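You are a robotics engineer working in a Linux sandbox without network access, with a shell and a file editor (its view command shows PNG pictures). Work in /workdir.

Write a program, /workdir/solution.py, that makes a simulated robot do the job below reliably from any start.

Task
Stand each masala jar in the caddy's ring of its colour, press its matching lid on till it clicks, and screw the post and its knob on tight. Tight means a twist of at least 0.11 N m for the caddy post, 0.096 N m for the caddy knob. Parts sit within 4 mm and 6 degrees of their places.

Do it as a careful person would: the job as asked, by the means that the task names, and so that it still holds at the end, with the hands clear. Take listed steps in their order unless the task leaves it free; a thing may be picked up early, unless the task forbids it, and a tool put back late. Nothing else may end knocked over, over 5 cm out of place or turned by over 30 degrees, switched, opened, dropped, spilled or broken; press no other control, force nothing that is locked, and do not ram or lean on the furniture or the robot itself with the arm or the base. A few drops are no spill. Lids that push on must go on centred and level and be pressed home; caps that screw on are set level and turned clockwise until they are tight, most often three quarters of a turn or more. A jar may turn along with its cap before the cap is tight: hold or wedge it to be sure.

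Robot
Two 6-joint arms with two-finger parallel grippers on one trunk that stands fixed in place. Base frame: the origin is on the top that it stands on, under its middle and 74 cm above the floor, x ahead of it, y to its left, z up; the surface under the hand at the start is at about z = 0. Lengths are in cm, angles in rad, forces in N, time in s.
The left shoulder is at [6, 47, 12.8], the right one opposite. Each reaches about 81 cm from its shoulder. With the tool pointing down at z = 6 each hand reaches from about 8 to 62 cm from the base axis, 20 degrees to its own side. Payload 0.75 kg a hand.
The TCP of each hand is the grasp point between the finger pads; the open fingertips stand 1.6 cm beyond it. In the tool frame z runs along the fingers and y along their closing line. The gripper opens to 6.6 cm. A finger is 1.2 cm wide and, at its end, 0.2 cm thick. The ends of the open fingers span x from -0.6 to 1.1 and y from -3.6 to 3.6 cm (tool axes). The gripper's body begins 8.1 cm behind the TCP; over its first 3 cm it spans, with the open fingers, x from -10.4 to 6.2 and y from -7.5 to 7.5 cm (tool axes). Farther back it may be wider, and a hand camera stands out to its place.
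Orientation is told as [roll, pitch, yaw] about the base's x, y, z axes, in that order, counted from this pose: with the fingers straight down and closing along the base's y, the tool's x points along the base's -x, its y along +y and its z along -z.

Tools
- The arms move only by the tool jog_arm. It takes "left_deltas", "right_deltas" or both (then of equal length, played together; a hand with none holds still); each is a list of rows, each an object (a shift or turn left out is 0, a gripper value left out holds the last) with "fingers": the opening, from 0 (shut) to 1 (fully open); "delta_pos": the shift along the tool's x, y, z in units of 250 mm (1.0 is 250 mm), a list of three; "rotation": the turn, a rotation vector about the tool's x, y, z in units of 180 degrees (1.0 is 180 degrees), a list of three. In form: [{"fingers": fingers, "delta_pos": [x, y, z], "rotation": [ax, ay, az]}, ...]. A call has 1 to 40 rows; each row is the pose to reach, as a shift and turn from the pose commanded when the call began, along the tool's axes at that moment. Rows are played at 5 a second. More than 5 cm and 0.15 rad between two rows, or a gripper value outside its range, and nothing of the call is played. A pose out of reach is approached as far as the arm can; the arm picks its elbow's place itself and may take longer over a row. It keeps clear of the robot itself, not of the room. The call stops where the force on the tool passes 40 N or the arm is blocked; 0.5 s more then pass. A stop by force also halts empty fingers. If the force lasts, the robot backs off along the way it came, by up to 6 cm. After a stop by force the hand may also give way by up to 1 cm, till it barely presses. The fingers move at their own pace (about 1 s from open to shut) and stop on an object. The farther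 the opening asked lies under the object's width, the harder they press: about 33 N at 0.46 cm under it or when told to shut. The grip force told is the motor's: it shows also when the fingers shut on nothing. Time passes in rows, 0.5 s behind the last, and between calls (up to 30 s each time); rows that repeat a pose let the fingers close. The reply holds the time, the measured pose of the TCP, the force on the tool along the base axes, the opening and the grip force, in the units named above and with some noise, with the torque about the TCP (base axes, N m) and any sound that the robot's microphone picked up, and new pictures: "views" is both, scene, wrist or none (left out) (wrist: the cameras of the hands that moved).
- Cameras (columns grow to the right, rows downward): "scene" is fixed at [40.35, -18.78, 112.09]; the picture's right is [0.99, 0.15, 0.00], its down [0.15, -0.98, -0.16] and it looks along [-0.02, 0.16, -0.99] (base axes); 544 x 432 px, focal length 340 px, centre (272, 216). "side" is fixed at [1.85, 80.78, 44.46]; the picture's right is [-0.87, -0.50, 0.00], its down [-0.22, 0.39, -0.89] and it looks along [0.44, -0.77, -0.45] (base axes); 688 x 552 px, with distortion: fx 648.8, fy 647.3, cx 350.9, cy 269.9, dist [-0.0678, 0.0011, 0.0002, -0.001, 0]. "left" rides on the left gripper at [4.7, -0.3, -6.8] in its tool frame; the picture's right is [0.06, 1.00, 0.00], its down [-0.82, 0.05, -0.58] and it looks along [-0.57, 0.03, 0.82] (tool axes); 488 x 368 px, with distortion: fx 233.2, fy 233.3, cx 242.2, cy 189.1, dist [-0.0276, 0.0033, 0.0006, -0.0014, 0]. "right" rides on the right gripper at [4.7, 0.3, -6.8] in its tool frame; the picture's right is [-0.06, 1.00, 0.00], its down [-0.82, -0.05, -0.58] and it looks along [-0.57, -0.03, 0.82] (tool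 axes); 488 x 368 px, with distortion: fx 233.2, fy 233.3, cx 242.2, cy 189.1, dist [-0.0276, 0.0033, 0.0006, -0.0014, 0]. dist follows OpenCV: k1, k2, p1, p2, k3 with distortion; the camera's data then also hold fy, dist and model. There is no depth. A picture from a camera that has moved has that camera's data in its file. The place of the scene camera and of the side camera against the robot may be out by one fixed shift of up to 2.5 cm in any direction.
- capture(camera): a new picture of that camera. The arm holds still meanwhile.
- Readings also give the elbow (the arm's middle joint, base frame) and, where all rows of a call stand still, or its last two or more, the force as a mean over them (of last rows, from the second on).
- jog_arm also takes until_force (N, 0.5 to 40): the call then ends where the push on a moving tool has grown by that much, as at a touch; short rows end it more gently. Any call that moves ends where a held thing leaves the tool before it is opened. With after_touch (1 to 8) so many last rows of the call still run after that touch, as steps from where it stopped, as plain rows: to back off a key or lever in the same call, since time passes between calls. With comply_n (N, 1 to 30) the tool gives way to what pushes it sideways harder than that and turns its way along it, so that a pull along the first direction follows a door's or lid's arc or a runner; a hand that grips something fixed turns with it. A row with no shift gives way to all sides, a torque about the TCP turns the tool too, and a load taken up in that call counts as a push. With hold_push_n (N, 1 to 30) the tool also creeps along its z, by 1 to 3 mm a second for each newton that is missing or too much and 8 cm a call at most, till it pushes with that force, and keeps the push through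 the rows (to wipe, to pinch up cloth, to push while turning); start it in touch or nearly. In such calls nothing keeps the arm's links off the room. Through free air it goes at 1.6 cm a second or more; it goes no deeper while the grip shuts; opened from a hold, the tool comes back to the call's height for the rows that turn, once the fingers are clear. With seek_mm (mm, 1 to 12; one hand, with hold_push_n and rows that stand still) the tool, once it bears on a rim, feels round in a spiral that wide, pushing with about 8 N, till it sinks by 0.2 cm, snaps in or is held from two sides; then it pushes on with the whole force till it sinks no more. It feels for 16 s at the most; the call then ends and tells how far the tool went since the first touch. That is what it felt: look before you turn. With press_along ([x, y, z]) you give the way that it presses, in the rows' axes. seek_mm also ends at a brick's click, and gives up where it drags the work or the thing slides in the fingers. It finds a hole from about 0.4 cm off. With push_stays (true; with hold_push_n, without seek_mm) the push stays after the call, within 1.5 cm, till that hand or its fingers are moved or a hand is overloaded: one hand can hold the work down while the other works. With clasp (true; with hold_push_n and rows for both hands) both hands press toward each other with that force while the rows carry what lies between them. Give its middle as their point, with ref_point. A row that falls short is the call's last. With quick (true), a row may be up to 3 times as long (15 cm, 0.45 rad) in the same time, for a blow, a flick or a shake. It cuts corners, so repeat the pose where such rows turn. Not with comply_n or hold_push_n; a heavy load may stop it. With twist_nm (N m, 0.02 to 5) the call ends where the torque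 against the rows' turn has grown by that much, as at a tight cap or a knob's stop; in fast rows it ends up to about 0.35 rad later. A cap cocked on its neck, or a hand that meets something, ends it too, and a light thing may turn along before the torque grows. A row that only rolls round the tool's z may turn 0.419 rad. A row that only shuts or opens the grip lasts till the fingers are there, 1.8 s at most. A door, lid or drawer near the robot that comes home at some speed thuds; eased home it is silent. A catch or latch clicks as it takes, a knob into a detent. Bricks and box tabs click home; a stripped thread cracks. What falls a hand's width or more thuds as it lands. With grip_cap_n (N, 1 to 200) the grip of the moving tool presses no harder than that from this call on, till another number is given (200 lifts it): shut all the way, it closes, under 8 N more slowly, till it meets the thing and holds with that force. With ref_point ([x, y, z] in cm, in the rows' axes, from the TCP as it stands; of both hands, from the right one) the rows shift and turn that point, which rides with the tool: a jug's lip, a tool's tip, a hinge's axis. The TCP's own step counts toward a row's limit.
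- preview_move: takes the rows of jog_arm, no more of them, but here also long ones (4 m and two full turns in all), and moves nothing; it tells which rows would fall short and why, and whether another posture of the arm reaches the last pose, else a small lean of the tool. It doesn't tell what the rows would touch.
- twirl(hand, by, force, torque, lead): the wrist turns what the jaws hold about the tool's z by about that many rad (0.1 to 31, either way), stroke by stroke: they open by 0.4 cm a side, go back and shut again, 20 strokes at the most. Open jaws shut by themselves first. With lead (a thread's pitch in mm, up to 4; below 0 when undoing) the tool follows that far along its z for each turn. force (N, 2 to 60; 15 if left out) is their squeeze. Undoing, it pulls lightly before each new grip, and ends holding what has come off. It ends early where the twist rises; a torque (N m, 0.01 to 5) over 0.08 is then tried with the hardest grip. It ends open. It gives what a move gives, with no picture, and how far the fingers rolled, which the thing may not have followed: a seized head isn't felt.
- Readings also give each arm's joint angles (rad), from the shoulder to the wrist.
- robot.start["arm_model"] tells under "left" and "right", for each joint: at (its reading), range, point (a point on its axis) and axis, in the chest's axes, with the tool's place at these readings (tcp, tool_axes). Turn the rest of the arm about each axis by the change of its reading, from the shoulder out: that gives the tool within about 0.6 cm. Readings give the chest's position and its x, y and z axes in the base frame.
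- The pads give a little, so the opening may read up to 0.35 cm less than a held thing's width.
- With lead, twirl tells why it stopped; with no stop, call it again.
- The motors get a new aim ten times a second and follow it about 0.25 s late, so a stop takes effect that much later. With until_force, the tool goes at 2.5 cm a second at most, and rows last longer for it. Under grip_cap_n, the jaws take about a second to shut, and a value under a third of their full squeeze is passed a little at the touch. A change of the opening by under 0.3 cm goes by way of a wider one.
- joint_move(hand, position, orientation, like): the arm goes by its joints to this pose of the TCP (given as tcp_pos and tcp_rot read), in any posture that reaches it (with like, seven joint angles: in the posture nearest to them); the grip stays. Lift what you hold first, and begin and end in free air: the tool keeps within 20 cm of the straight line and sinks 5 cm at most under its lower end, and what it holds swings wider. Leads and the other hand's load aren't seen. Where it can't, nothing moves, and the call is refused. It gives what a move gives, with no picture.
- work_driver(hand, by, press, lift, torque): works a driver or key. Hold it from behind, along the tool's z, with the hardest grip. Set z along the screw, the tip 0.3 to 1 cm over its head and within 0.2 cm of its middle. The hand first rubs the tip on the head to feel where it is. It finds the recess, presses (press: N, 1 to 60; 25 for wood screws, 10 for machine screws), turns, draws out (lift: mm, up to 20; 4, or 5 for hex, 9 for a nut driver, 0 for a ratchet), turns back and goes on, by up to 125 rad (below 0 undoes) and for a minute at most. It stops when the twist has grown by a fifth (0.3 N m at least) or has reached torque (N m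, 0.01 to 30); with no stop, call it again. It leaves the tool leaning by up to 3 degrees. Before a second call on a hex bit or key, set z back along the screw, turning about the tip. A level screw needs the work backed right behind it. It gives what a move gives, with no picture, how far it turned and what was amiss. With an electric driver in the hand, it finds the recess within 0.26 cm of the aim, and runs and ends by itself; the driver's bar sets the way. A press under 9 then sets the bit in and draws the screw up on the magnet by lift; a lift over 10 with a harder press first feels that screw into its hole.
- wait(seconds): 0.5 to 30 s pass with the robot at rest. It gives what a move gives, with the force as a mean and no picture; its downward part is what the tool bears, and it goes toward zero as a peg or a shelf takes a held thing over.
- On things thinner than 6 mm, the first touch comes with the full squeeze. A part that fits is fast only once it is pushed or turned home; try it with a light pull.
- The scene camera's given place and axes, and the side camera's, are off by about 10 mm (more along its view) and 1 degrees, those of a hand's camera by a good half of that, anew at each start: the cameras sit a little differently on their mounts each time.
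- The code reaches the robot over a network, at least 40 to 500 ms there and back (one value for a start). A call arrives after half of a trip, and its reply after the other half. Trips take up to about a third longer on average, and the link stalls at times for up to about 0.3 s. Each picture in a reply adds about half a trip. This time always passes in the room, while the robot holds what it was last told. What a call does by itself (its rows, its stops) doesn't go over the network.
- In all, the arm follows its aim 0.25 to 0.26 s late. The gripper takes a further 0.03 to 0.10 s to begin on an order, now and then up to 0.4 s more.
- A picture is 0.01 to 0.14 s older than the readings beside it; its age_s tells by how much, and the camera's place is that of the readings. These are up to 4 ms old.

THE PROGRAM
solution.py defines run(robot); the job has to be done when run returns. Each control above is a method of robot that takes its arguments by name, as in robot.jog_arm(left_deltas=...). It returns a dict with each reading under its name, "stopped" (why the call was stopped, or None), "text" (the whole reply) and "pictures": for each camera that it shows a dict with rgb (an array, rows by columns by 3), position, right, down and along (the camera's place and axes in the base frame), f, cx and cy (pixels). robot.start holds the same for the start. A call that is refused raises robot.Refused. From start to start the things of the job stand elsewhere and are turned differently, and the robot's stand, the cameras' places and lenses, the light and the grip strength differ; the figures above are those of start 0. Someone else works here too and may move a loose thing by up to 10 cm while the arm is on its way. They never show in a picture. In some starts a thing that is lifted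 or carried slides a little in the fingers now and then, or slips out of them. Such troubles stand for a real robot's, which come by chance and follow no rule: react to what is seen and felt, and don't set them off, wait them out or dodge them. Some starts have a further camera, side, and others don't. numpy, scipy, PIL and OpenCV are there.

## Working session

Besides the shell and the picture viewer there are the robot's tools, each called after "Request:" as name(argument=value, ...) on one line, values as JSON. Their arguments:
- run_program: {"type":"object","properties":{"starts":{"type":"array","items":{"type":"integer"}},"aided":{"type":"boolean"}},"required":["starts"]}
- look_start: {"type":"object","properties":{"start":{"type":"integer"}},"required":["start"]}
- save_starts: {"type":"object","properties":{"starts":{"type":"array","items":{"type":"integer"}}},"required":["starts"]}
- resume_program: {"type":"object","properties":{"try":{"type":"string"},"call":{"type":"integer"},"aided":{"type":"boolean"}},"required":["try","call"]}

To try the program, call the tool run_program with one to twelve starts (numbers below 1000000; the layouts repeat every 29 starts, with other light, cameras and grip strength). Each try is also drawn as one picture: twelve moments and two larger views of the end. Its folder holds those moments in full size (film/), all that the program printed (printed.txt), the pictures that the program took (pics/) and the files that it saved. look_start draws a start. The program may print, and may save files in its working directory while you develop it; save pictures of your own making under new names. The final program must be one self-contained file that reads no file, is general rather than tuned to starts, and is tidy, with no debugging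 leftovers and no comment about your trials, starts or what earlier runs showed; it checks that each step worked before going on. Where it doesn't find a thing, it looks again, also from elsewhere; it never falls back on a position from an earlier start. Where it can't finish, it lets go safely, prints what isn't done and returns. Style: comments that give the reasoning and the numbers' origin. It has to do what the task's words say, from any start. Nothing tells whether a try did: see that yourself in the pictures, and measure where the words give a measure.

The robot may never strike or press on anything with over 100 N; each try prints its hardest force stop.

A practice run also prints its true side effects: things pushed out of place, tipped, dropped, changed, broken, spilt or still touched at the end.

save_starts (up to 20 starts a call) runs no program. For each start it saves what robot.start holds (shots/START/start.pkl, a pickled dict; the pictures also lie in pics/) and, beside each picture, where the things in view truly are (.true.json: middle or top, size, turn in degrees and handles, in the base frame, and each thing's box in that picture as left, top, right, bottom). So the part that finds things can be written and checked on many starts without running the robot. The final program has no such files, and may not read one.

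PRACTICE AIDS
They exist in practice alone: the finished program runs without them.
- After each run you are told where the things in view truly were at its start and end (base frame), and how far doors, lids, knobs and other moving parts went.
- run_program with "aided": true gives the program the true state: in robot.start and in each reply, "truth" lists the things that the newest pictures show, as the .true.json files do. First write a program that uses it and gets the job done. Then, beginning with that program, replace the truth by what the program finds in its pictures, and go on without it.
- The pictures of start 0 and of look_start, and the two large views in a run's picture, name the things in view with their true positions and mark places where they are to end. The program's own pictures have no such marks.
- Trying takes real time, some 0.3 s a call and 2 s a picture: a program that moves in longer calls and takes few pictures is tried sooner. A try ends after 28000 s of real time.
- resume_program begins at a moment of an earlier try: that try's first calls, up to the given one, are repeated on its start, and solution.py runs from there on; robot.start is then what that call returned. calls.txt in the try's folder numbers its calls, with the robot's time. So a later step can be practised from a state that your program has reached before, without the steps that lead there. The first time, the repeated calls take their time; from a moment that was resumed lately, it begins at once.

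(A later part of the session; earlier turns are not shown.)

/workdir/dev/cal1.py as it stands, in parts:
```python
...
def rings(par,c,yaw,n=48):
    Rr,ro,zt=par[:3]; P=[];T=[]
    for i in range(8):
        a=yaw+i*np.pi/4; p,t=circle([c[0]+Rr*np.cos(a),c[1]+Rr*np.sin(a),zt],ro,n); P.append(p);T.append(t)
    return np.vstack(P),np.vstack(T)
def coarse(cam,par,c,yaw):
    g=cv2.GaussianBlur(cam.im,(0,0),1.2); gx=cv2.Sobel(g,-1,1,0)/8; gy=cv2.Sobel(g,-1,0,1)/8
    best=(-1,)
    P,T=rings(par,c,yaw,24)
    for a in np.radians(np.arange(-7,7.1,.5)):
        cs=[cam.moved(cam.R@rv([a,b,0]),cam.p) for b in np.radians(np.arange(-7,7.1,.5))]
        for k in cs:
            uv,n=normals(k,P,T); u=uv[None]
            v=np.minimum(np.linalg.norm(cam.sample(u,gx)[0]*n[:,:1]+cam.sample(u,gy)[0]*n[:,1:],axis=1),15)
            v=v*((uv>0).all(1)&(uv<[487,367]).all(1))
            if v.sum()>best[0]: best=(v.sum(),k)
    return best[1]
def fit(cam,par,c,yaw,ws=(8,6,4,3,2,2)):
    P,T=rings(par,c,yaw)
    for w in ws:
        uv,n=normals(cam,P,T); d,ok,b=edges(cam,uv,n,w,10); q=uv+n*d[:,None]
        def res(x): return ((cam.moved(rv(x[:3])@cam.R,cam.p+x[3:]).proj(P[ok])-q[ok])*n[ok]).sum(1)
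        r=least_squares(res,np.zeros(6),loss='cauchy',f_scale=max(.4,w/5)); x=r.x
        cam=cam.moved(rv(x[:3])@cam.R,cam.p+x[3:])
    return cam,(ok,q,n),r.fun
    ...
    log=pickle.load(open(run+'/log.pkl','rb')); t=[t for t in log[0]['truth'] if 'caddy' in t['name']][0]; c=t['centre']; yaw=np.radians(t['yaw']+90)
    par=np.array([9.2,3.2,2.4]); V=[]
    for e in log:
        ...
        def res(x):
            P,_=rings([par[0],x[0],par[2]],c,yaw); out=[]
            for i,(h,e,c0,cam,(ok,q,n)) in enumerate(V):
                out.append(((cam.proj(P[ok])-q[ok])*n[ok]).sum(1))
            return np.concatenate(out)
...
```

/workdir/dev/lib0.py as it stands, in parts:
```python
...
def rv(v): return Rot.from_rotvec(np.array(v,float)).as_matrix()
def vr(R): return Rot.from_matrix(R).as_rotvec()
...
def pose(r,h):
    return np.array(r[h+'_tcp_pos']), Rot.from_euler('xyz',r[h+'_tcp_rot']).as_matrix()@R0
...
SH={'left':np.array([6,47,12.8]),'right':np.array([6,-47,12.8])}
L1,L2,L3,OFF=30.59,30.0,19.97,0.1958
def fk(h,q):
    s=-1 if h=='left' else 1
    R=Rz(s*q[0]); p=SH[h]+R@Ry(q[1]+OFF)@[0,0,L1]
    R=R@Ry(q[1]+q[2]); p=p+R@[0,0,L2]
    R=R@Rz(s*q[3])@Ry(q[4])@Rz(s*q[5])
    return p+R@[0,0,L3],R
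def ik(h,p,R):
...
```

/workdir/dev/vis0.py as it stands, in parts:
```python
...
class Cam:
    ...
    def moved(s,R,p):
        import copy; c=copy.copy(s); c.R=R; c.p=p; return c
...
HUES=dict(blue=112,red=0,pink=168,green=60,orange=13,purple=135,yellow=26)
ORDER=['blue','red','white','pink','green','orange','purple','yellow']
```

View /workdir/tmp/a.png

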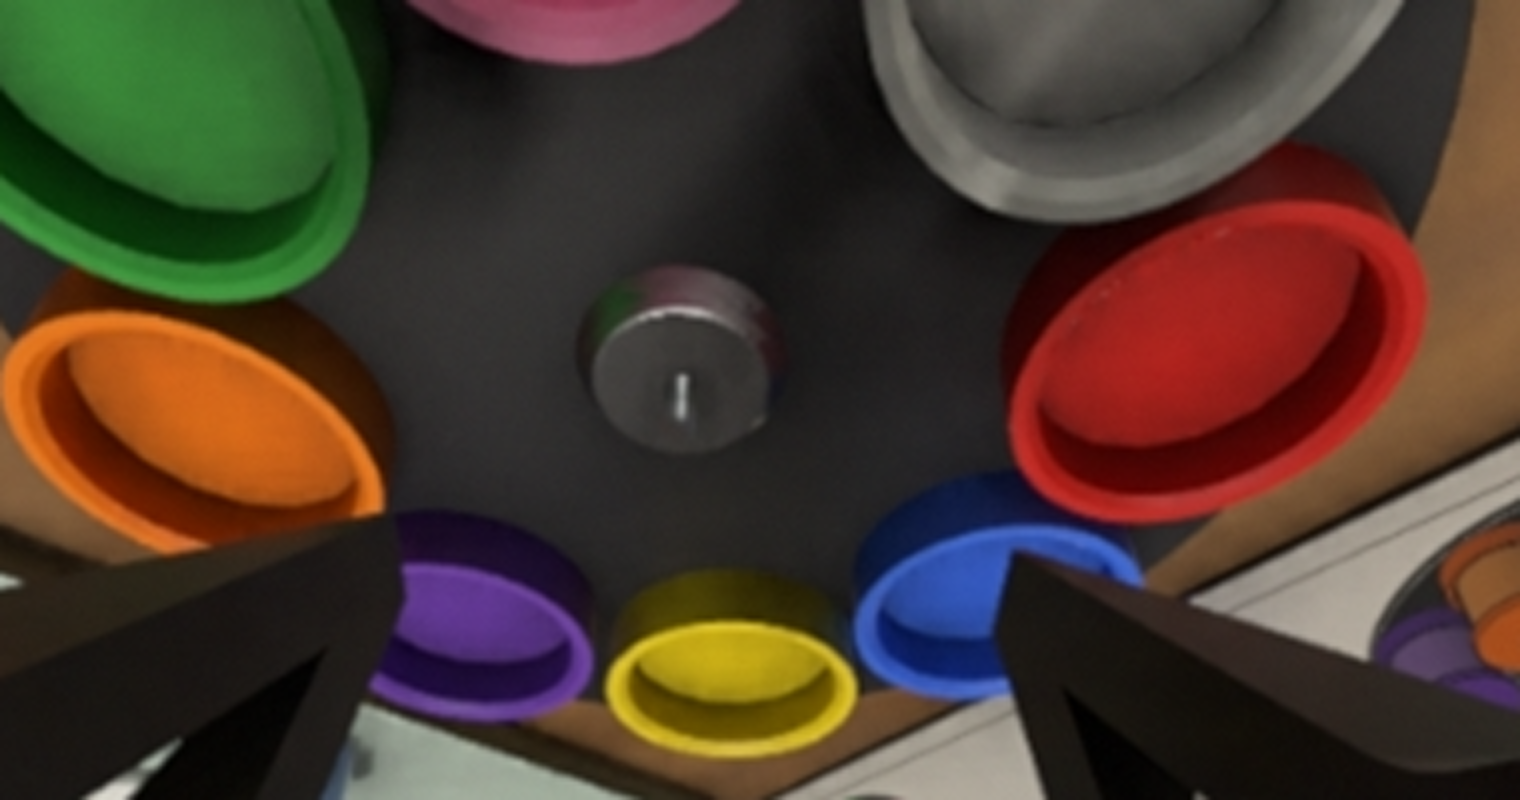

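```bash
cd /workdir; sed -i 's/for i,(h,e,c0,cam,(ok,q,n)) in enumerate(V):/for i,(h,e,c0,cam,(ok,q,n),*_) in enumerate(V):/' dev/cal1.py; time python3 dev/cal1.py runs/004_start0 runs/004_start1 | cut -c1-170
```

```text
[9.2   3.234 2.4  ]
[9.2   3.273 2.4  ]
[9.2   3.294 2.4  ]
0 left [0.941 0.262 1.173 0.002 1.707 0.01 ] n 359 med 0.21 rot(tool) [-1.8  1.8 -1.2] tcp [0.69 0.74 0.99] tool [ 0.18  1.   -0.99]
1 left [0.939 0.332 1.332 0.    1.468 0.007] n 333 med 0.15 rot(tool) [-1.8  1.7 -0.8] tcp [0.63 0.78 0.92] tool [ 0.24  0.98 -0.93]
2 left [0.937 0.52  1.246 0.    1.381 0.007] n 291 med 0.12 rot(tool) [-1.8  1.7 -0.6] tcp [0.59 0.69 0.87] tool [ 0.2   0.88 -0.86]
3 left [ 1.009  0.52   1.072 -0.002  1.567  0.878] n 329 med 0.14 rot(tool) [-2.8 -0.4 -0.9] tcp [0.46 0.8  0.96] tool [-0.34  0.86 -0.95]
4 left [ 1.007  0.724  0.681 -0.002  1.733  1.567] n 314 med 0.13 rot(tool) [-2.2 -2.1 -1.3] tcp [0.2  0.74 0.99] tool [-0.57  0.52 -0.99]
5 left [ 0.855  0.545  1.037 -0.002  1.583 -0.876] n 334 med 0.14 rot(tool) [ 0.3  2.4 -1. ] tcp [0.6  0.41 0.9 ] tool [ 0.51  0.51 -0.9 ]
6 left [ 0.855  0.723  0.688  0.002  1.728 -1.578] n 336 med 0.14 rot(tool) [ 2.   1.4 -1.3] tcp [0.46 0.18 0.89] tool [ 0.46  0.17 -0.89]
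7 left [ 0.93   0.374  1.311 -0.002  1.471 -0.003] n 332 med 0.13 rot(tool) [-1.8  1.7 -0.8] tcp [0.65 0.75 0.9 ] tool [ 0.22  0.97 -0.9 ]
8 left [ 0.932  0.117  1.553 -0.002  1.234  0.   ] n 365 med 0.18 rot(tool) [-1.5  1.7 -0.4] tcp [0.47 0.97 0.75] tool [ 0.3   0.95 -0.84]
9 left [ 0.932 -0.133  2.042 -0.003  0.738  0.002] n 356 med 0.18 rot(tool) [-0.8  1.6  0.3] tcp [0.18 1.16 0.41] tool [ 0.53  0.84 -0.75]
10 left [ 0.927  0.459  1.096  0.     1.337 -0.007] n 234 med 0.10 rot(tool) [-1.6  1.8 -0.6] tcp [0.45 0.75 0.78] tool [ 0.13  0.81 -0.84]
11 left [ 0.934  0.236  1.735 -0.009  0.686  0.009] n 201 med 0.48 rot(tool) [-2.6  1.8 -1.8] tcp [0.2  0.45 0.29] tool [ 0.07  0.43 -0.37]
12 left [ 0.935  0.449  1.318 -0.007  0.876  0.009] n 160 med 0.09 rot(tool) [-1.   1.7  0.1] tcp [0.16 0.82 0.49] tool [ 0.26  0.62 -0.69]
13 left [0.934 0.571 0.824 0.002 1.749 0.003] n 344 med 0.12 rot(tool) [-1.8  1.7 -1.3] tcp [0.63 0.63 0.98] tool [ 0.12  0.88 -0.98]
14 left [0.93  0.567 0.74  0.    2.147 0.   ] n 362 med 0.17 rot(tool) [-1.8  1.7 -2. ] tcp [0.8  0.42 1.12] tool [ 0.21  0.89 -1.11]
15 left [0.932 0.382 1.292 0.    1.485 0.   ] n 331 med 0.14 rot(tool) [-1.8  1.7 -0.8] tcp [0.64 0.75 0.92] tool [ 0.24  0.96 -0.91]
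16 right [1.007 0.607 0.621 0.002 1.911 0.   ] n 370 med 0.12 rot(tool) [ 3.2 -0.4 -4.8] tcp [ 0.06  0.35 -0.23] tool [-0.32  0.14  0.24]
17 right [1.005 0.613 0.892 0.    1.634 0.   ] n 304 med 0.72 rot(tool) [-2.6 -0.3 -4.8] tcp [ 1.22 -0.61  0.84] tool [-0.14 -1.36 -0.84]
18 right [1.007 0.827 0.693 0.    1.621 0.   ] n 195 med 0.83 rot(tool) [ 0.6  1.2 -3.1] tcp [0.39 0.52 0.65] tool [-0.65 -0.05 -0.65]
19 right [1.005 0.641 0.866 0.    1.651 0.   ] n 297 med 0.72 rot(tool) [-2.7 -0.4 -4.9] tcp [ 1.14 -0.59  0.8 ] tool [-0.1  -1.27 -0.8 ]
20 right [ 1.004  0.342  1.237  0.002  1.328 -0.003] n 328 med 0.58 rot(tool) [-0.1  3.1 -5.1] tcp [1.08 0.68 1.26] tool [-1.41 -0.55 -0.95]
21 right [ 1.004  0.082  1.798  0.003  0.775 -0.007] n 299 med 0.70 rot(tool) [ 1.5  2.2 -5.9] tcp [-0.74  0.45  1.39] tool [-0.65  0.86 -1.23]
22 right [ 1.007  0.885  0.325 -0.002  1.682  0.   ] n 209 med 0.43 rot(tool) [ 2.2  2.3 -4.5] tcp [0.54 0.93 0.37] tool [-1.14  0.04 -0.1 ]
23 right [ 1.011  0.436  1.424 -0.003  0.801  0.003] n 169 med 0.48 rot(tool) [ 3.3  0.2 -3.7] tcp [-1.16  0.9   0.01] tool [-0.13  1.46  0.05]
24 right [ 1.012  0.733  0.81  -0.003  1.101  0.005] n 92 med 0.51 rot(tool) [-0.3 -5.7 -1.2] tcp [-0.21 -0.91  0.02] tool [ 0.77 -0.31 -0.44]
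25 right [ 1.011  0.648  0.855 -0.002  1.651  0.005] n 295 med 0.64 rot(tool) [-3.3 -0.3 -5.9] tcp [ 1.36 -0.49  0.53] tool [-0.31 -1.41 -0.53]
[9.2  3.23 2.4 ]
[9.2   3.258 2.4  ]
[9.2   3.283 2.4  ]
0 left [ 1.07   0.374  1.012 -0.002  1.754  0.002] n 367 med 0.27 rot(tool) [-1.3  0.8 -1.8] tcp [-0.09 -0.35 -0.22] tool [-0.26 -0.25  0.22]
1 left [ 1.07   0.435  1.173 -0.002  1.527  0.   ] n 343 med 0.23 rot(tool) [-1.3  0.8 -1.4] tcp [-0.11 -0.34 -0.3 ] tool [-0.25 -0.26  0.3 ]
2 left [ 1.07   0.627  1.063 -0.002  1.461  0.   ] n 278 med 0.25 rot(tool) [-1.3  0.7 -1.3] tcp [-0.15 -0.39 -0.37] tool [-0.27 -0.32  0.37]
3 left [ 1.141  0.632  0.857 -0.005  1.653  0.873] n 341 med 0.26 rot(tool) [-0.7 -0.3 -1.6] tcp [ 0.03 -0.49 -0.32] tool [-0.15 -0.47  0.32]
4 left [ 0.993  0.634  0.853 -0.002  1.656 -0.873] n 336 med 0.24 rot(tool) [-0.9  1.8 -1.6] tcp [-0.21 -0.11 -0.35] tool [-0.17 -0.17  0.35]
5 left [ 1.066  0.471  1.155 -0.003  1.534  0.003] n 337 med 0.23 rot(tool) [-1.2  0.8 -1.4] tcp [-0.11 -0.34 -0.32] tool [-0.25 -0.26  0.32]
6 left [ 1.066  0.201  1.442 -0.007  1.267  0.005] n 366 med 0.30 rot(tool) [-1.2  0.8 -1. ] tcp [-0.11 -0.38 -0.2 ] tool [-0.22 -0.28  0.26]
7 left [ 1.065 -0.051  1.951 -0.002  0.75  -0.002] n 373 med 0.31 rot(tool) [-0.7  0.7 -0.4] tcp [-0.25 -0.43 -0.2 ] tool [-0.13 -0.43  0.3 ]
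8 left [ 1.066  0.572  0.908  0.     1.41  -0.003] n 230 med 0.19 rot(tool) [-1.1  1.  -1.3] tcp [-0.07 -0.49 -0.26] tool [-0.31 -0.3   0.35]
9 left [ 1.065  0.319  1.611 -0.005  0.731  0.   ] n 234 med 0.55 rot(tool) [3.7 1.  0.6] tcp [ 0.54  0.08 -0.04] tool [-0.15  0.51  0.13]
10 left [ 1.066  0.552  1.141 -0.005  0.953  0.   ] n 141 med 0.64 rot(tool) [-0.4 -5.1 -1.5] tcp [-0.68  0.64 -0.23] tool [ 0.89 -0.29 -0.22]
11 left [ 1.066  0.754  0.49  -0.005  1.895  0.   ] n 339 med 0.20 rot(tool) [-1.1  0.9 -1.9] tcp [-0.12 -0.34 -0.3 ] tool [-0.24 -0.28  0.3 ]
12 left [ 1.066  0.766  0.422 -0.007  2.199  0.   ] n 360 med 0.25 rot(tool) [-0.9  0.9 -2.2] tcp [-0.19 -0.27 -0.31] tool [-0.21 -0.3   0.27]
13 left [ 1.066  0.492  1.154 -0.002  1.443  0.   ] n 327 med 0.26 rot(tool) [-1.3  0.7 -1.2] tcp [-0.14 -0.36 -0.31] tool [-0.23 -0.29  0.32]
14 right [ 1.028  0.222  1.241 -0.005  1.676  0.007] n 374 med 0.10 rot(tool) [-2.3 -3.4  3.5] tcp [-0.9  -0.01  0.48] tool [ 0.48  0.76 -0.49]
15 right [ 1.028  0.298  1.382 -0.005  1.45   0.007] n 324 med 0.44 rot(tool) [-1.2 -1.3  3.2] tcp [-0.7  0.5  1.1] tool [-0.07  0.85 -1.11]
16 right [ 1.028  0.475  1.319 -0.005  1.351  0.007] n 238 med 0.69 rot(tool) [ 2.1 -0.6  2.5] tcp [-0.93  0.84  1.37] tool [-0.22  1.22 -1.37]
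17 right [ 0.944  0.475  1.162 -0.007  1.529 -0.88 ] n 334 med 0.09 rot(tool) [ 1.1 -3.8  3.7] tcp [-0.1   0.22  0.4 ] tool [-0.23  0.05 -0.41]
18 right [ 0.948  0.632  0.852 -0.007  1.655 -1.573] n 322 med 0.08 rot(tool) [ 3.2 -2.1  3.6] tcp [0.18 0.72 0.47] tool [-0.27 -0.69 -0.47]
19 right [ 1.107  0.478  1.147 -0.007  1.539  0.881] n 296 med 0.60 rot(tool) [0.4 2.4 2.6] tcp [-0.91  1.41  1.74] tool [ 0.58  1.54 -1.77]
20 right [ 1.103  0.635  0.848 -0.007  1.662  1.567] n 327 med 0.45 rot(tool) [-2.5  5.   2.9] tcp [-0.91  0.66  1.17] tool [ 1.1   0.17 -1.18]
21 right [ 1.026  0.321  1.388 -0.007  1.449  0.003] n 345 med 0.09 rot(tool) [-2.3 -3.3  3.9] tcp [-0.83  0.06  0.43] tool [ 0.39  0.74 -0.43]
22 right [ 1.025  0.066  1.621 -0.005  1.216  0.   ] n 325 med 0.60 rot(tool) [ 2.  -0.7  2.2] tcp [-1.48  1.09  2.09] tool [-0.65  1.82 -2.01]
23 right [ 1.025 -0.166  2.079 -0.009  0.742  0.005] n 378 med 0.09 rot(tool) [-1.6 -3.4  5. ] tcp [-0.94 -0.35  0.51] tool [ 0.45  0.62 -0.83]
24 right [ 1.031  0.401  1.194 -0.009  1.293  0.007] n 217 med 0.09 rot(tool) [-2.2 -3.4  4.2] tcp [-0.84 -0.07  0.53] tool [ 0.35  0.67 -0.64]
25 right [ 1.026  0.195  1.784 -0.014  0.677  0.007] n 240 med 0.46 rot(tool) [-2.5 -1.7  3.7] tcp [-0.27 -0.27  0.93] tool [-0.11  0.08 -1.  ]
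26 right [ 1.026  0.405  1.377 -0.012  0.859  0.005] n 93 med 0.29 rot(tool) [-6.1 -2.9 -1.3] tcp [0.16 0.05 0.5 ] tool [-0.35 -0.12 -0.38]
27 right [ 1.028  0.497  0.948 -0.005  1.696  0.003] n 322 med 0.49 rot(tool) [-0.4 -1.   3.1] tcp [-0.85  1.02  1.06] tool [-0.42  1.25 -1.07]
28 right [ 1.028  0.489  0.897 -0.007  2.079  0.   ] n 365 med 0.10 rot(tool) [-2.3 -3.4  2.8] tcp [-0.72  0.07  0.34] tool [ 0.4   0.65 -0.23]
29 right [ 1.025  0.316  1.395 -0.005  1.445  0.002] n 320 med 0.50 rot(tool) [-1.1 -1.5  3.3] tcp [-0.74  0.47  1.03] tool [-0.    0.87 -1.03]
real	0m16.874s
user	0m15.312s
sys	0m0.316s
```

View /workdir/tmp/a.png

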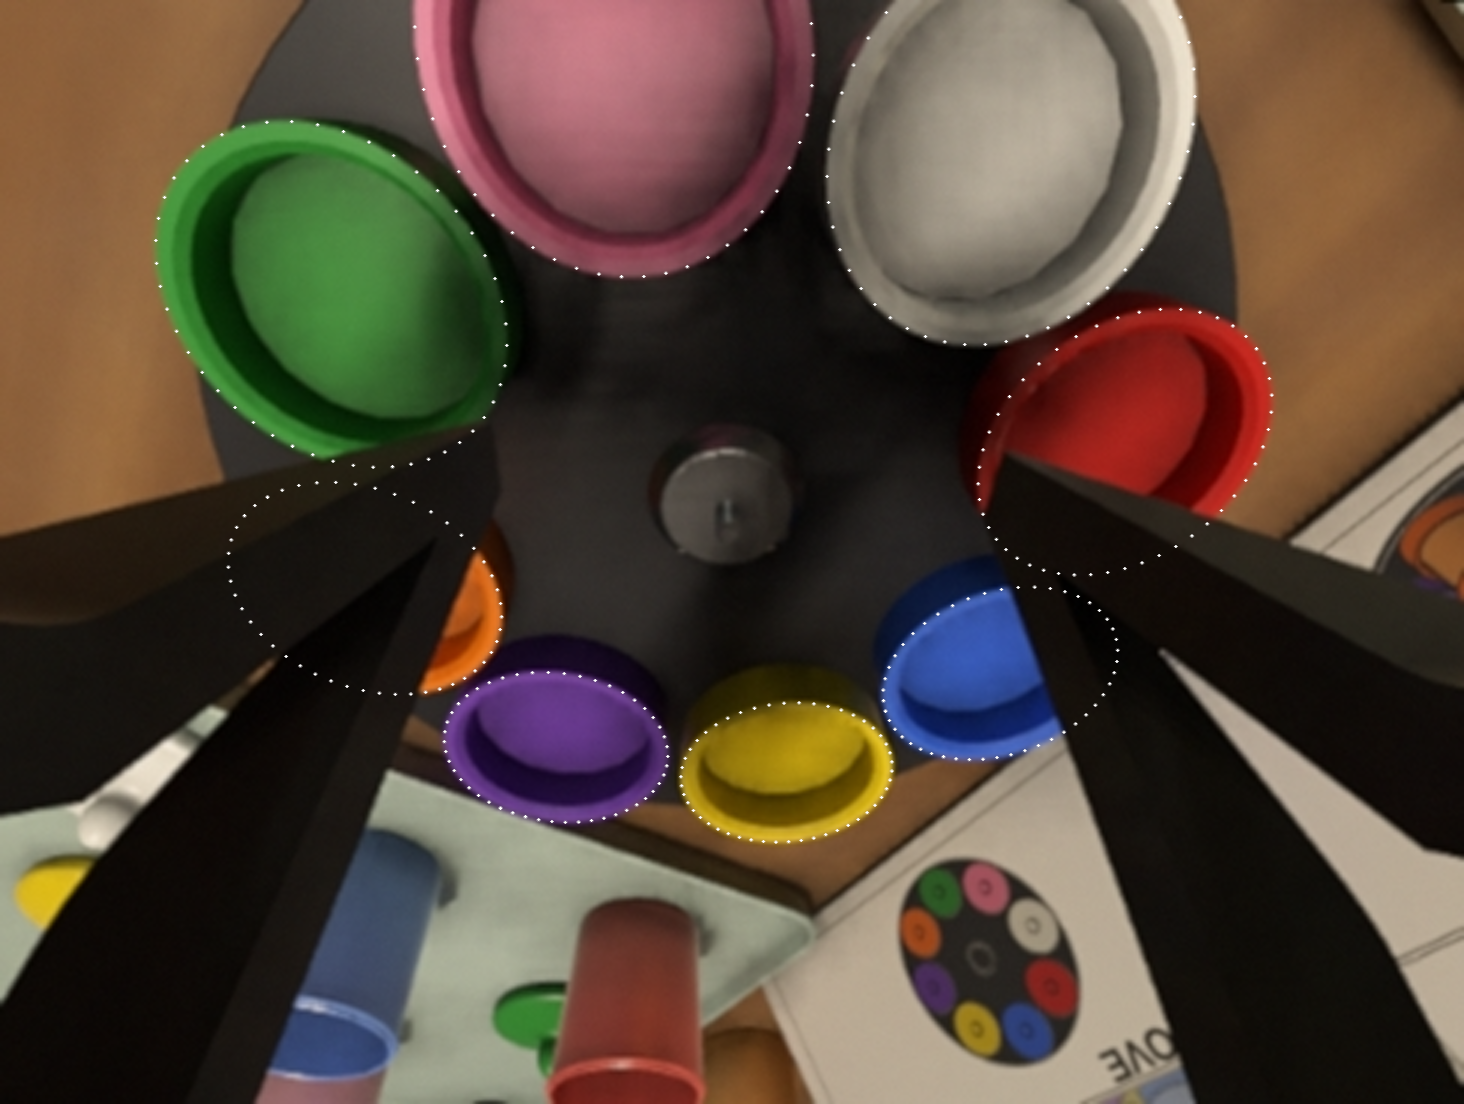

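```bash
cd /workdir; python3 - <<'E'
s=open('dev/cal1.py').read()
a=s.index('def coarse'); b=s.index('def fit')
s=s[:a]+'''def coarse(cam,par,c,yaw):
    hsv=cv2.cvtColor(cam.rgb,cv2.COLOR_RGB2HSV).astype(np.float32)
    maps={k:cv2.GaussianBlur(np.exp(-.5*(((hsv[...,0]-h+90)%180-90)/5)**2)*np.clip((hsv[...,1]-(60 if k=='pink' else 130))/40,0,1)*(hsv[...,2]>30),(0,0),2) for k,h in HUES.items()}
    P,_=rings([par[0],2.7,par[2]],c,yaw,12); X=(P-cam.p)@cam.R
    g=np.radians(np.arange(-8,8.1,1)); G=np.stack(np.meshgrid(g,g,g),-1).reshape(-1,3); M=Rot.from_rotvec(G).as_matrix()
    uv=cam.pc(np.einsum('nj,gjk->gnk',X,M)).astype(np.float32); sc=0
    for i,k in enumerate(ORDER):
        if k in maps: sc=sc+cv2.remap(maps[k],uv[:,12*i:12*i+12,0].copy(),uv[:,12*i:12*i+12,1].copy(),1).sum(1)
    return cam.moved(cam.R@M[sc.argmax()],cam.p)
'''+s[b:]
s=s.replace('[9.2,3.2,2.4]','[9.2,3.3,2.4]').replace('ws=(8,6,4,3,2,2)','ws=(8,8,6,6,4,4,3,3,2,2)')
open('dev/cal1.py','w').write(s)
E
time python3 dev/cal1.py runs/004_start0 runs/004_start1 | cut -c1-170 | awk '{print}' | grep -v left
cat > dev/cal2.py <<'E'
from vis0 import *
def model(h,q,x,Rm,pm,mode):
    q=q+np.radians(x[:6])
    if mode>=1:
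        a=q[1]+OFF; b=q[1]+q[2]; p,R=fk(h,q); t=np.hypot(R[0,2],R[1,2])*np.sign(np.sin(b+q[4]))
        g3=.35*t; g2=g3+1.0*np.sin(b); g1=g2+1.6*np.sin(a)
        q=q+np.radians([0,x[12]*g1,x[13]*g2,0,x[14]*g3,0])
    p,R=fk(h,q)
    return R@rv(np.radians(x[6:9]))@Rm,p+R@(pm+x[9:12])
for run in sys.argv[1:]:
  V=pickle.load(open(run+'/cal.pkl','rb'))
  for h in SH:
    W=[v for v in V if v[0]==h and v[6]<.2]
    for mode in (0,1):
        def res(x):
            out=[]
            for _,e,R0_,p0,R1,p1,m in W:
                p,R=pose(e,h); q=ik(h,p,R)
                Rc,pc=model(h,q,x,R.T@R0_,R.T@(p0-p),mode)
                c=np.array([38,0,0.]); p1=c+(p1-c)*(1+x[16]/100)+[0,0,x[15]]
                out+=[np.degrees(vr(Rc@R1.T))/.1,(pc-p1)/.04]
            return np.concatenate(out+[x/np.array([3]*6+[.6]*3+[.5]*3+[1]*3+[.5,1])])
        r=least_squares(res,np.zeros(17)); x=r.x; e=r.fun[:-17].reshape(-1,6)
        print(run,h,len(W),mode,'off',x[:6].round(2),'mount',x[6:12].round(2),'sag',x[12:15].round(2),'dz,scale',x[15:].round(2),'\n    rms deg',(e[:,:3]*.1).std(0),'cm',(e[:,3:]*.04).std(0))
E
python3 dev/cal2.py runs/004_start0 runs/004_start1
```

```text
[9.2   3.301 2.4  ]
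[9.2   3.302 2.4  ]
[9.2   3.302 2.4  ]
16 right [1.007 0.607 0.621 0.002 1.911 0.   ] n 370 med 0.10 rot(tool) [ 3.2 -0.4 -4.8] tcp [ 0.06  0.35 -0.22] tool [-0.32  0.14  0.22]
17 right [1.005 0.613 0.892 0.    1.634 0.   ] n 336 med 0.10 rot(tool) [ 3.5 -0.4 -5.8] tcp [ 0.07  0.24 -0.33] tool [-0.24  0.07  0.33]
18 right [1.007 0.827 0.693 0.    1.621 0.   ] n 274 med 0.13 rot(tool) [ 3.4 -0.4 -5.9] tcp [ 0.09  0.29 -0.4 ] tool [-0.29  0.07  0.4 ]
19 right [1.005 0.641 0.866 0.    1.651 0.   ] n 334 med 0.09 rot(tool) [ 3.5 -0.4 -5.8] tcp [ 0.06  0.25 -0.35] tool [-0.25  0.08  0.35]
20 right [ 1.004  0.342  1.237  0.002  1.328 -0.003] n 366 med 0.10 rot(tool) [ 3.2 -0.4 -7.1] tcp [-0.01  0.2  -0.26] tool [-0.1   0.12  0.29]
21 right [ 1.004  0.082  1.798  0.003  0.775 -0.007] n 362 med 0.11 rot(tool) [ 1.9 -0.5 -8.8] tcp [-0.37  0.13 -0.3 ] tool [0.21 0.39 0.22]
22 right [ 1.007  0.885  0.325 -0.002  1.682  0.   ] n 224 med 0.09 rot(tool) [ 3.2 -0.5 -5.6] tcp [-0.01  0.38 -0.29] tool [-0.23  0.21  0.36]
23 right [ 1.011  0.436  1.424 -0.003  0.801  0.003] n 271 med 0.13 rot(tool) [ 2.  -0.5 -8.7] tcp [-0.37  0.32 -0.32] tool [0.09 0.48 0.32]
24 right [ 1.012  0.733  0.81  -0.003  1.101  0.005] n 140 med 0.14 rot(tool) [ 2.7 -0.8 -7.8] tcp [-0.24  0.36 -0.32] tool [-0.    0.39  0.37]
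25 right [ 1.011  0.648  0.855 -0.002  1.651  0.005] n 333 med 0.10 rot(tool) [ 3.5 -0.4 -5.8] tcp [ 0.07  0.28 -0.37] tool [-0.28  0.09  0.37]
[9.2   3.298 2.4  ]
[9.2   3.297 2.4  ]
[9.2   3.297 2.4  ]
14 right [ 1.028  0.222  1.241 -0.005  1.676  0.007] n 373 med 0.08 rot(tool) [-2.3 -3.4  3.5] tcp [-0.91 -0.02  0.51] tool [ 0.49  0.76 -0.51]
15 right [ 1.028  0.298  1.382 -0.005  1.45   0.007] n 346 med 0.09 rot(tool) [-2.4 -3.3  3.9] tcp [-0.88  0.01  0.44] tool [ 0.45  0.75 -0.45]
16 right [ 1.028  0.475  1.319 -0.005  1.351  0.007] n 302 med 0.12 rot(tool) [-2.3 -3.3  4.1] tcp [-0.83  0.09  0.38] tool [ 0.36  0.75 -0.39]
17 right [ 0.944  0.475  1.162 -0.007  1.529 -0.88 ] n 334 med 0.11 rot(tool) [ 1.1 -3.7  3.7] tcp [-0.1   0.22  0.42] tool [-0.23  0.05 -0.43]
18 right [ 0.948  0.632  0.852 -0.007  1.655 -1.573] n 322 med 0.12 rot(tool) [ 3.2 -2.   3.6] tcp [0.18 0.73 0.49] tool [-0.27 -0.7  -0.49]
19 right [ 1.107  0.478  1.147 -0.007  1.539  0.881] n 338 med 0.09 rot(tool) [-4.3 -0.5  3.7] tcp [-1.47  0.4   0.5 ] tool [ 1.34  0.7  -0.5 ]
20 right [ 1.103  0.635  0.848 -0.007  1.662  1.567] n 339 med 0.10 rot(tool) [-3.7  2.3  3.6] tcp [-1.61  0.91  0.53] tool [ 1.84  0.09 -0.55]
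21 right [ 1.026  0.321  1.388 -0.007  1.449  0.003] n 345 med 0.12 rot(tool) [-2.3 -3.3  3.9] tcp [-0.83  0.06  0.45] tool [ 0.39  0.74 -0.45]
22 right [ 1.025  0.066  1.621 -0.005  1.216  0.   ] n 364 med 0.10 rot(tool) [-2.1 -3.4  4.3] tcp [-0.9  -0.13  0.54] tool [ 0.43  0.7  -0.67]
23 right [ 1.025 -0.166  2.079 -0.009  0.742  0.005] n 323 med 0.58 rot(tool) [-5.3 -0.6  5.1] tcp [ 0.72 -0.48  1.44] tool [-0.65 -0.87 -1.29]
24 right [ 1.031  0.401  1.194 -0.009  1.293  0.007] n 217 med 0.11 rot(tool) [-2.2 -3.5  4.2] tcp [-0.85 -0.1   0.53] tool [ 0.38  0.67 -0.65]
25 right [ 1.026  0.195  1.784 -0.014  0.677  0.007] n 277 med 0.12 rot(tool) [-1.5 -3.4  5.1] tcp [-0.79 -0.29  0.52] tool [ 0.34  0.52 -0.77]
26 right [ 1.026  0.405  1.377 -0.012  0.859  0.005] n 134 med 0.10 rot(tool) [-1.6 -3.7  4.8] tcp [-0.85 -0.23  0.55] tool [ 0.29  0.6  -0.79]
27 right [ 1.028  0.497  0.948 -0.005  1.696  0.003] n 331 med 0.10 rot(tool) [-2.4 -3.4  3.5] tcp [-0.78  0.06  0.5 ] tool [ 0.35  0.69 -0.51]
28 right [ 1.028  0.489  0.897 -0.007  2.079  0.   ] n 365 med 0.09 rot(tool) [-2.3 -3.4  2.7] tcp [-0.72  0.07  0.37] tool [ 0.41  0.65 -0.25]
29 right [ 1.025  0.316  1.395 -0.005  1.445  0.002] n 347 med 0.10 rot(tool) [-2.4 -3.4  3.9] tcp [-0.84  0.05  0.43] tool [ 0.4   0.74 -0.42]
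runs/004_start0 left 16 0 off [ 0.1   1.03 -0.47 -1.78  1.4   0.99] mount [ 0.04 -0.25 -0.07 -0.12  0.38 -1.11] sag [ 0. -0. -0.] dz,scale [-0.11 -1.08] 
    rms deg [0.139 0.117 0.039] cm [0.04  0.079 0.132]
runs/004_start0 left 16 1 off [ 0.12  2.33 -1.54 -1.78  1.13  1.04] mount [ 0.04 -0.35 -0.06 -0.18  0.38 -1.04] sag [-0.55  1.24 -1.82] dz,scale [-0.27 -1.76] 
    rms deg [0.151 0.138 0.037] cm [0.047 0.075 0.055]
runs/004_start0 right 10 0 off [ 0.73  0.28  0.27 -3.93 -1.05 -5.03] mount [-0.46 -0.12 -0.27 -0.1   0.64 -0.26] sag [ 0. -0. -0.] dz,scale [ 0.45 -1.03] 
    rms deg [0.084 0.083 0.022] cm [0.027 0.019 0.027]
runs/004_start0 right 10 1 off [ 0.73  0.69  0.2  -3.92 -1.06 -5.03] mount [-0.46 -0.13 -0.27 -0.07  0.64 -0.33] sag [-0.12 -0.01 -0.76] dz,scale [ 0.45 -1.18] 
    rms deg [0.061 0.068 0.022] cm [0.028 0.019 0.022]
runs/004_start1 left 12 0 off [ 0.41  0.47 -0.43 -1.32 -0.12  1.84] mount [ 0.06  0.89 -0.02 -0.25 -0.3   0.16] sag [-0.  0.  0.] dz,scale [ 0.14 -1.18] 
    rms deg [0.049 0.087 0.045] cm [0.031 0.021 0.018]
runs/004_start1 left 12 1 off [ 0.41  0.61 -0.54 -1.32 -0.12  1.84] mount [ 0.06  0.88 -0.02 -0.25 -0.3   0.16] sag [-0.06  0.12 -0.1 ] dz,scale [ 0.13 -1.18] 
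    rms deg [0.048 0.09  0.045] cm [0.031 0.02  0.015]
runs/004_start1 right 15 0 off [ 0.34 -1.64  1.25  1.99 -3.09  3.82] mount [-0.18  0.03  0.11  0.6  -0.32 -0.49] sag [-0.  0. -0.] dz,scale [ 1.03 -1.35] 
    rms deg [0.082 0.165 0.051] cm [0.034 0.066 0.1  ]
runs/004_start1 right 15 1 off [ 0.37 -2.71  1.74  1.99 -3.03  3.83] mount [-0.17  0.13  0.13  0.67 -0.32 -0.53] sag [ 0.48 -0.44 -0.15] dz,scale [ 1.   -0.63] 
    rms deg [0.138 0.157 0.051] cm [0.039 0.069 0.051]
real	0m10.694s
user	0m9.131s
sys	0m0.742s
```

```bash
cd /workdir; cat > dev/lag.py <<'E'
from lib0 import *
def jac(h,q):
    p,R=fk(h,q); J=np.zeros((6,6))
    for i in range(6):
        d=np.zeros(6); d[i]=1e-5; p2,R2=fk(h,q+d); J[:3,i]=(p2-p)/1e-5/100; J[3:,i]=vr(R2@R.T)/1e-5
    return J
if __name__=='__main__':
  for run in sys.argv[1:2]:
    log=pickle.load(open(run+'/log.pkl','rb'))
    for h in SH:
        last=None
        for e in log:
            if 't' not in e: continue
            qc=ik(h,*e['cmd'][h]); q=ik(h,*pose(e,h))
            if last is not None and np.abs(qc-last).max()>1e-4:
                W=np.r_[e.get(h+'_mean force',e[h+'_force']),e[h+'_ft_torque']]
                print(h[0],'q',q[[1,2,4]].round(2),'dq',((qc-last)*1000).round(0).astype(int),'lag',((qc-q)*1000).round(1),'tau',(-jac(h,q).T@W).round(2))
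            last=qc
E
python3 dev/lag.py runs/004_start0
```

```text
l q [-0.32  1.88  1.59] dq [-904 -596  610    1  -31 -899] lag [ 4.6 -6.9 -9.  -8.  12.9 -0.5] tau [ 0.06  0.19  1.43  0.05  0.73 -0.03]
l q [0.26 1.17 1.71] dq [ 932  609 -716    0  106    0] lag [ -8.2  20.8 -20.3  -2.   -0.4  -9.2] tau [-0.13 -0.61 -1.52 -0.12 -0.81  0.01]
l q [0.33 1.33 1.47] dq [   0   70  162    0 -232    0] lag [ -6.9  22.3 -16.3   0.1   6.   -8.7] tau [ 0.02  0.49  0.44 -0.02  0.02  0.02]
l q [0.52 1.25 1.38] dq [  0 179 -87   0 -92   0] lag [ -5.2  12.5 -17.3  -0.   -0.2  -6.9] tau [ 0.12 -0.45 -1.78  0.   -1.33 -0.02]
l q [0.52 1.07 1.57] dq [  80  -16 -174    0  190  880] lag [  3.2  -4.4 -14.4   2.    2.3   2.5] tau [ 0.07 -1.   -0.85  0.05 -0.14  0.06]
l q [0.73 0.68 1.73] dq [  -6  208 -362    0  155  694] lag [-2.5 -1.5 13.6  4.1 -9.   4.4] tau [ 0.1  -1.09 -2.1   0.03 -1.72 -0.  ]
l q [0.54 1.04 1.58] dq [ -154  -208   362     0  -155 -2454] lag [ -4.  -28.6  18.8   2.1 -12.7  -3.8] tau [-0.04  0.47  2.41  0.04  1.91  0.01]
l q [0.72 0.69 1.73] dq [   6  208 -362    0  155 -694] lag [ 2.9  3.2  0.6 -2.   0.2  1.8] tau [ 0.03 -1.07 -2.05  0.06 -1.66  0.03]
l q [0.37 1.31 1.47] dq [  74 -370  623    0 -252 1574] lag [  2.5 -20.1   3.8   2.    4.3   2.5] tau [-0.01  0.05  1.61  0.01  1.35  0.01]
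l q [0.12 1.55 1.23] dq [   0 -250  242    0 -242    0] lag [ -1.1 -13.8   5.1   2.3  -2.3  -1.6] tau [-0.04  0.    1.58 -0.01  1.03  0.  ]
l q [-0.13  2.04  0.74] dq [   0 -237  480    0 -493    0] lag [-0.9 -0.1 -6.4  3.4  2.4 -3.1] tau [ 0.02 -0.27  1.06 -0.    0.65  0.01]
l q [0.46 1.1  1.34] dq [   0  603 -952    0  599    0] lag [  5.6  10.4 -11.1  -1.5   1.7   6.1] tau [ 0.11 -0.45 -1.33  0.05 -0.9   0.01]
l q [0.24 1.74 0.69] dq [   0 -247  647    0 -650    0] lag [ -1.4 -13.4  -3.5   7.1   1.9  -8.3] tau [-0.13 -0.48  1.14 -0.06  0.76 -0.02]
l q [0.45 1.32 0.88] dq [   0  241 -442    0  201    0] lag [ -3.4  13.9 -26.    8.3  11.1 -11.6] tau [ 0.11 -0.17 -1.38 -0.   -0.89 -0.  ]
l q [0.57 0.82 1.75] dq [   0  109 -466    0  856    0] lag [-1.5  3.  -0.7 -2.  -2.2 -3.6] tau [-0.09 -0.43 -1.57 -0.04 -1.36  0.02]
l q [0.57 0.74 2.15] dq [  0 -23 -66   0 389   0] lag [  0.9 -16.5  18.3  -0.3 -12.7  -1. ] tau [-0.07 -0.62 -1.03 -0.08 -0.55  0.02]
l q [0.38 1.29 1.48] dq [   0 -197  558    0 -661    0] lag [  0.5 -29.8  23.3  -0.  -11.4  -1.3] tau [-0.06 -0.09  1.77  0.01  1.41  0.02]
l q [0.3  1.16 1.7 ] dq [   0  -70 -162    0  232    0] lag [  6.7 -17.9  -5.2   0.1   1.1   4.9] tau [ 0.32 -0.74 -0.31  0.2   0.22 -0.  ]
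l q [-0.32  1.87  1.6 ] dq [-932 -609  716    0 -106    0] lag [ 12.2  -3.3  -1.2 -14.    1.3  13.9] tau [ 0.14 -0.07  1.18  0.09  0.67 -0.01]
r q [-0.32  1.88  1.58] dq [-914 -659  796   -2 -154 -909] lag [ 17.9  -8.6 -10.9 -10.9  14.4  10.8] tau [ 0.17  0.17  1.29  0.17  0.58 -0.  ]
r q [0.61 0.62 1.91] dq [ 1007   917 -1214     0   297     0] lag [  0.1 -14.3  30.6  -2.1 -13.3  -1.8] tau [-0.13 -0.82 -1.46 -0.05 -1.17 -0.02]
r q [0.61 0.89 1.63] dq [   0   24  231    0 -255    0] lag [ 0.6 -0.1 -3.4 -0.   6.6  0.3] tau [ 0.06  0.67  1.    0.01  0.54 -0.03]
r q [0.83 0.69 1.62] dq [   0  213 -185    0  -28    0] lag [-0.3 -1.2 11.2  0.  -9.  -0.6] tau [-0.19 -1.3  -2.21 -0.06 -1.72  0.04]
r q [0.64 0.87 1.65] dq [   0 -213  185    0   28    0] lag [  1.  -25.3  18.7  -0.   -8.5  -1.2] tau [ 0.09  0.42  1.78 -0.01  1.66  0.  ]
r q [0.34 1.24 1.33] dq [   0 -292  363    0 -320    0] lag [  3.2 -18.5  10.9  -0.7  -6.4   3.1] tau [-0.03  0.14  1.7   0.01  1.26  0.01]
r q [0.08 1.8  0.77] dq [   0 -259  557    0 -548    0] lag [  4.  -17.9   9.1  -3.9  -2.3   7.9] tau [ 0.04 -0.5   0.99  0.03  0.69  0.02]
r q [0.88 0.33 1.68] dq [    0   808 -1439     0   882     0] lag [  0.7 -10.4  35.7   2.4 -24.3  -1.3] tau [ 0.15 -0.22 -0.69  0.08 -0.95 -0.03]
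r q [0.44 1.42 0.8 ] dq [   0 -451 1062    0 -861    0] lag [ -3.7 -15.9   4.1   2.5  -8.3  -5.2] tau [ 0.15 -0.67  1.15  0.03  0.94  0.  ]
r q [0.73 0.81 1.1 ] dq [   0  314 -607    0  293    0] lag [ -4.4   2.3  10.8   2.5 -14.1  -5.2] tau [ 0.04 -0.41 -1.47  0.06 -1.22  0.01]
r q [0.65 0.86 1.65] dq [   0 -120   64    0  555    0] lag [ -4.  -31.9  30.8   1.9  -8.9  -8.1] tau [-0.1   0.5   2.39 -0.07  2.25 -0.02]
r q [0.6  0.66 1.89] dq [   0  -24 -231    0  255    0] lag [ -2.4 -11.2  -5.3   2.    4.4  -7. ] tau [-0.39 -1.03 -0.69 -0.18 -0.1  -0.02]
r q [-0.32  1.86  1.6 ] dq [-1007  -917  1214     0  -297     0] lag [  9.5  -7.   10.3 -16.   -5.4   4. ] tau [-0.21  0.25  1.45 -0.22  0.89  0.  ]
```

```bash
cd /workdir; cat > dev/lag2.py <<'E'
from lag import *
OFFS={('0','left'):[0.1,1.03,-0.47,-1.78,1.4,0.99],('0','right'):[0.73,0.28,0.27,-3.93,-1.05,-5.03],('1','left'):[0.41,0.47,-0.43,-1.32,-0.12,1.84],('1','right'):[0.34,-1.64,1.25,1.99,-3.09,3.82]}
for run in sys.argv[1:2]:
    log=pickle.load(open(run+'/log.pkl','rb'))
    for h in SH:
        off=np.radians(OFFS[run[-1],h]); last=None
        p0,R0_=pose(log[0],h); pt,Rt=fk(h,ik(h,p0,R0_)+off)
        for e in log:
            if 't' not in e: continue
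            pc,Rc=e['cmd'][h]; D=Rt@R0_.T
            qc=ik(h,pt+D@(pc-p0),D@Rc); q=ik(h,*pose(e,h))+off
            if qc is None: continue
            if last is not None and np.abs(qc-last).max()>1e-4:
                W=np.r_[e.get(h+'_mean force',e[h+'_force']),e[h+'_ft_torque']]
                print(h[0],'q',q[[1,2,4]].round(2),'dq',((qc-last)*1000).round(0).astype(int),'lag',((qc-q)*1000).round(1),'tau',(-jac(h,q).T@W).round(2))
            last=qc
E
python3 dev/lag2.py runs/004_start0 | grep ^r
```

```text
r q [-0.31  1.88  1.57] dq [-909 -570  675   32 -171 -894] lag [  22.9   80.6 -132.3   23.6   -2.3   25.4] tau [0.14 0.18 1.3  0.21 0.58 0.01]
r q [0.61 0.63 1.89] dq [ 1009   799 -1032   -36   288   -17] lag [  7.3 -43.7  91.6  -3.1 -38.6  -3.7] tau [-0.09 -0.85 -1.48 -0.08 -1.18 -0.03]
r q [0.62 0.89 1.62] dq [  -8   39  204    3 -242    9] lag [  0.1 -14.5  29.9   1.7  -6.    7.6] tau [ 0.04  0.69  1.01  0.04  0.54 -0.02]
r q [0.83 0.7  1.6 ] dq [  -2  211 -181    0  -31    0] lag [ -2.4 -17.1  48.5   1.7 -24.1   7.1] tau [-0.13 -1.34 -2.24 -0.11 -1.72  0.03]
r q [0.64 0.87 1.63] dq [   2 -211  181    0   31    0] lag [  0.6 -39.7  52.    1.7 -21.    6. ] tau [ 0.04  0.45  1.8   0.02  1.66 -0.01]
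r q [0.35 1.24 1.31] dq [  -7 -288  353   21 -315   -6] lag [ -4.2 -28.3  34.7  22.3 -13.4   4.5] tau [-0.08  0.16  1.72  0.04  1.26  0.02]
r q [0.09 1.8  0.76] dq [ -31 -250  545   41 -544  -44] lag [-34.1 -19.2  20.7  59.9  -4.9 -34.3] tau [ 0.02 -0.5   1.    0.04  0.68  0.03]
r q [0.89 0.34 1.66] dq [   44   754 -1336   -42   832    43] lag [  6.3 -65.5 150.3  24.  -76.6  -0.2] tau [ 0.18 -0.24 -0.71  0.08 -0.95 -0.04]
r q [0.44 1.43 0.78] dq [ -25 -399  961   29 -811  -17] lag [-22.7 -18.5  17.1  53.2 -10.8 -21.4] tau [ 0.14 -0.65  1.16  0.05  0.93  0.01]
r q [0.74 0.82 1.08] dq [  17  304 -588   -6  285   13] lag [ -6.8 -10.8  42.4  47.6 -24.6  -8. ] tau [ 0.07 -0.43 -1.49  0.03 -1.22  0.01]
r q [0.65 0.86 1.63] dq [   2 -121   66  -43  553   10] lag [ -4.4 -46.3  64.1   3.6 -21.5  -0.8] tau [-0.18  0.54  2.42 -0.04  2.25 -0.03]
r q [0.61 0.67 1.87] dq [   8  -39 -204   -3  242   -9] lag [  4.7 -40.5  55.7   1.  -20.9  -8.9] tau [-0.39 -1.05 -0.7  -0.2  -0.11 -0.02]
r q [-0.31  1.86  1.59] dq [-1009  -799  1032    36  -288    17] lag [  14.6   82.2 -111.1   18.5  -22.1   18.6] tau [-0.25  0.27  1.47 -0.19  0.89 -0.01]
```

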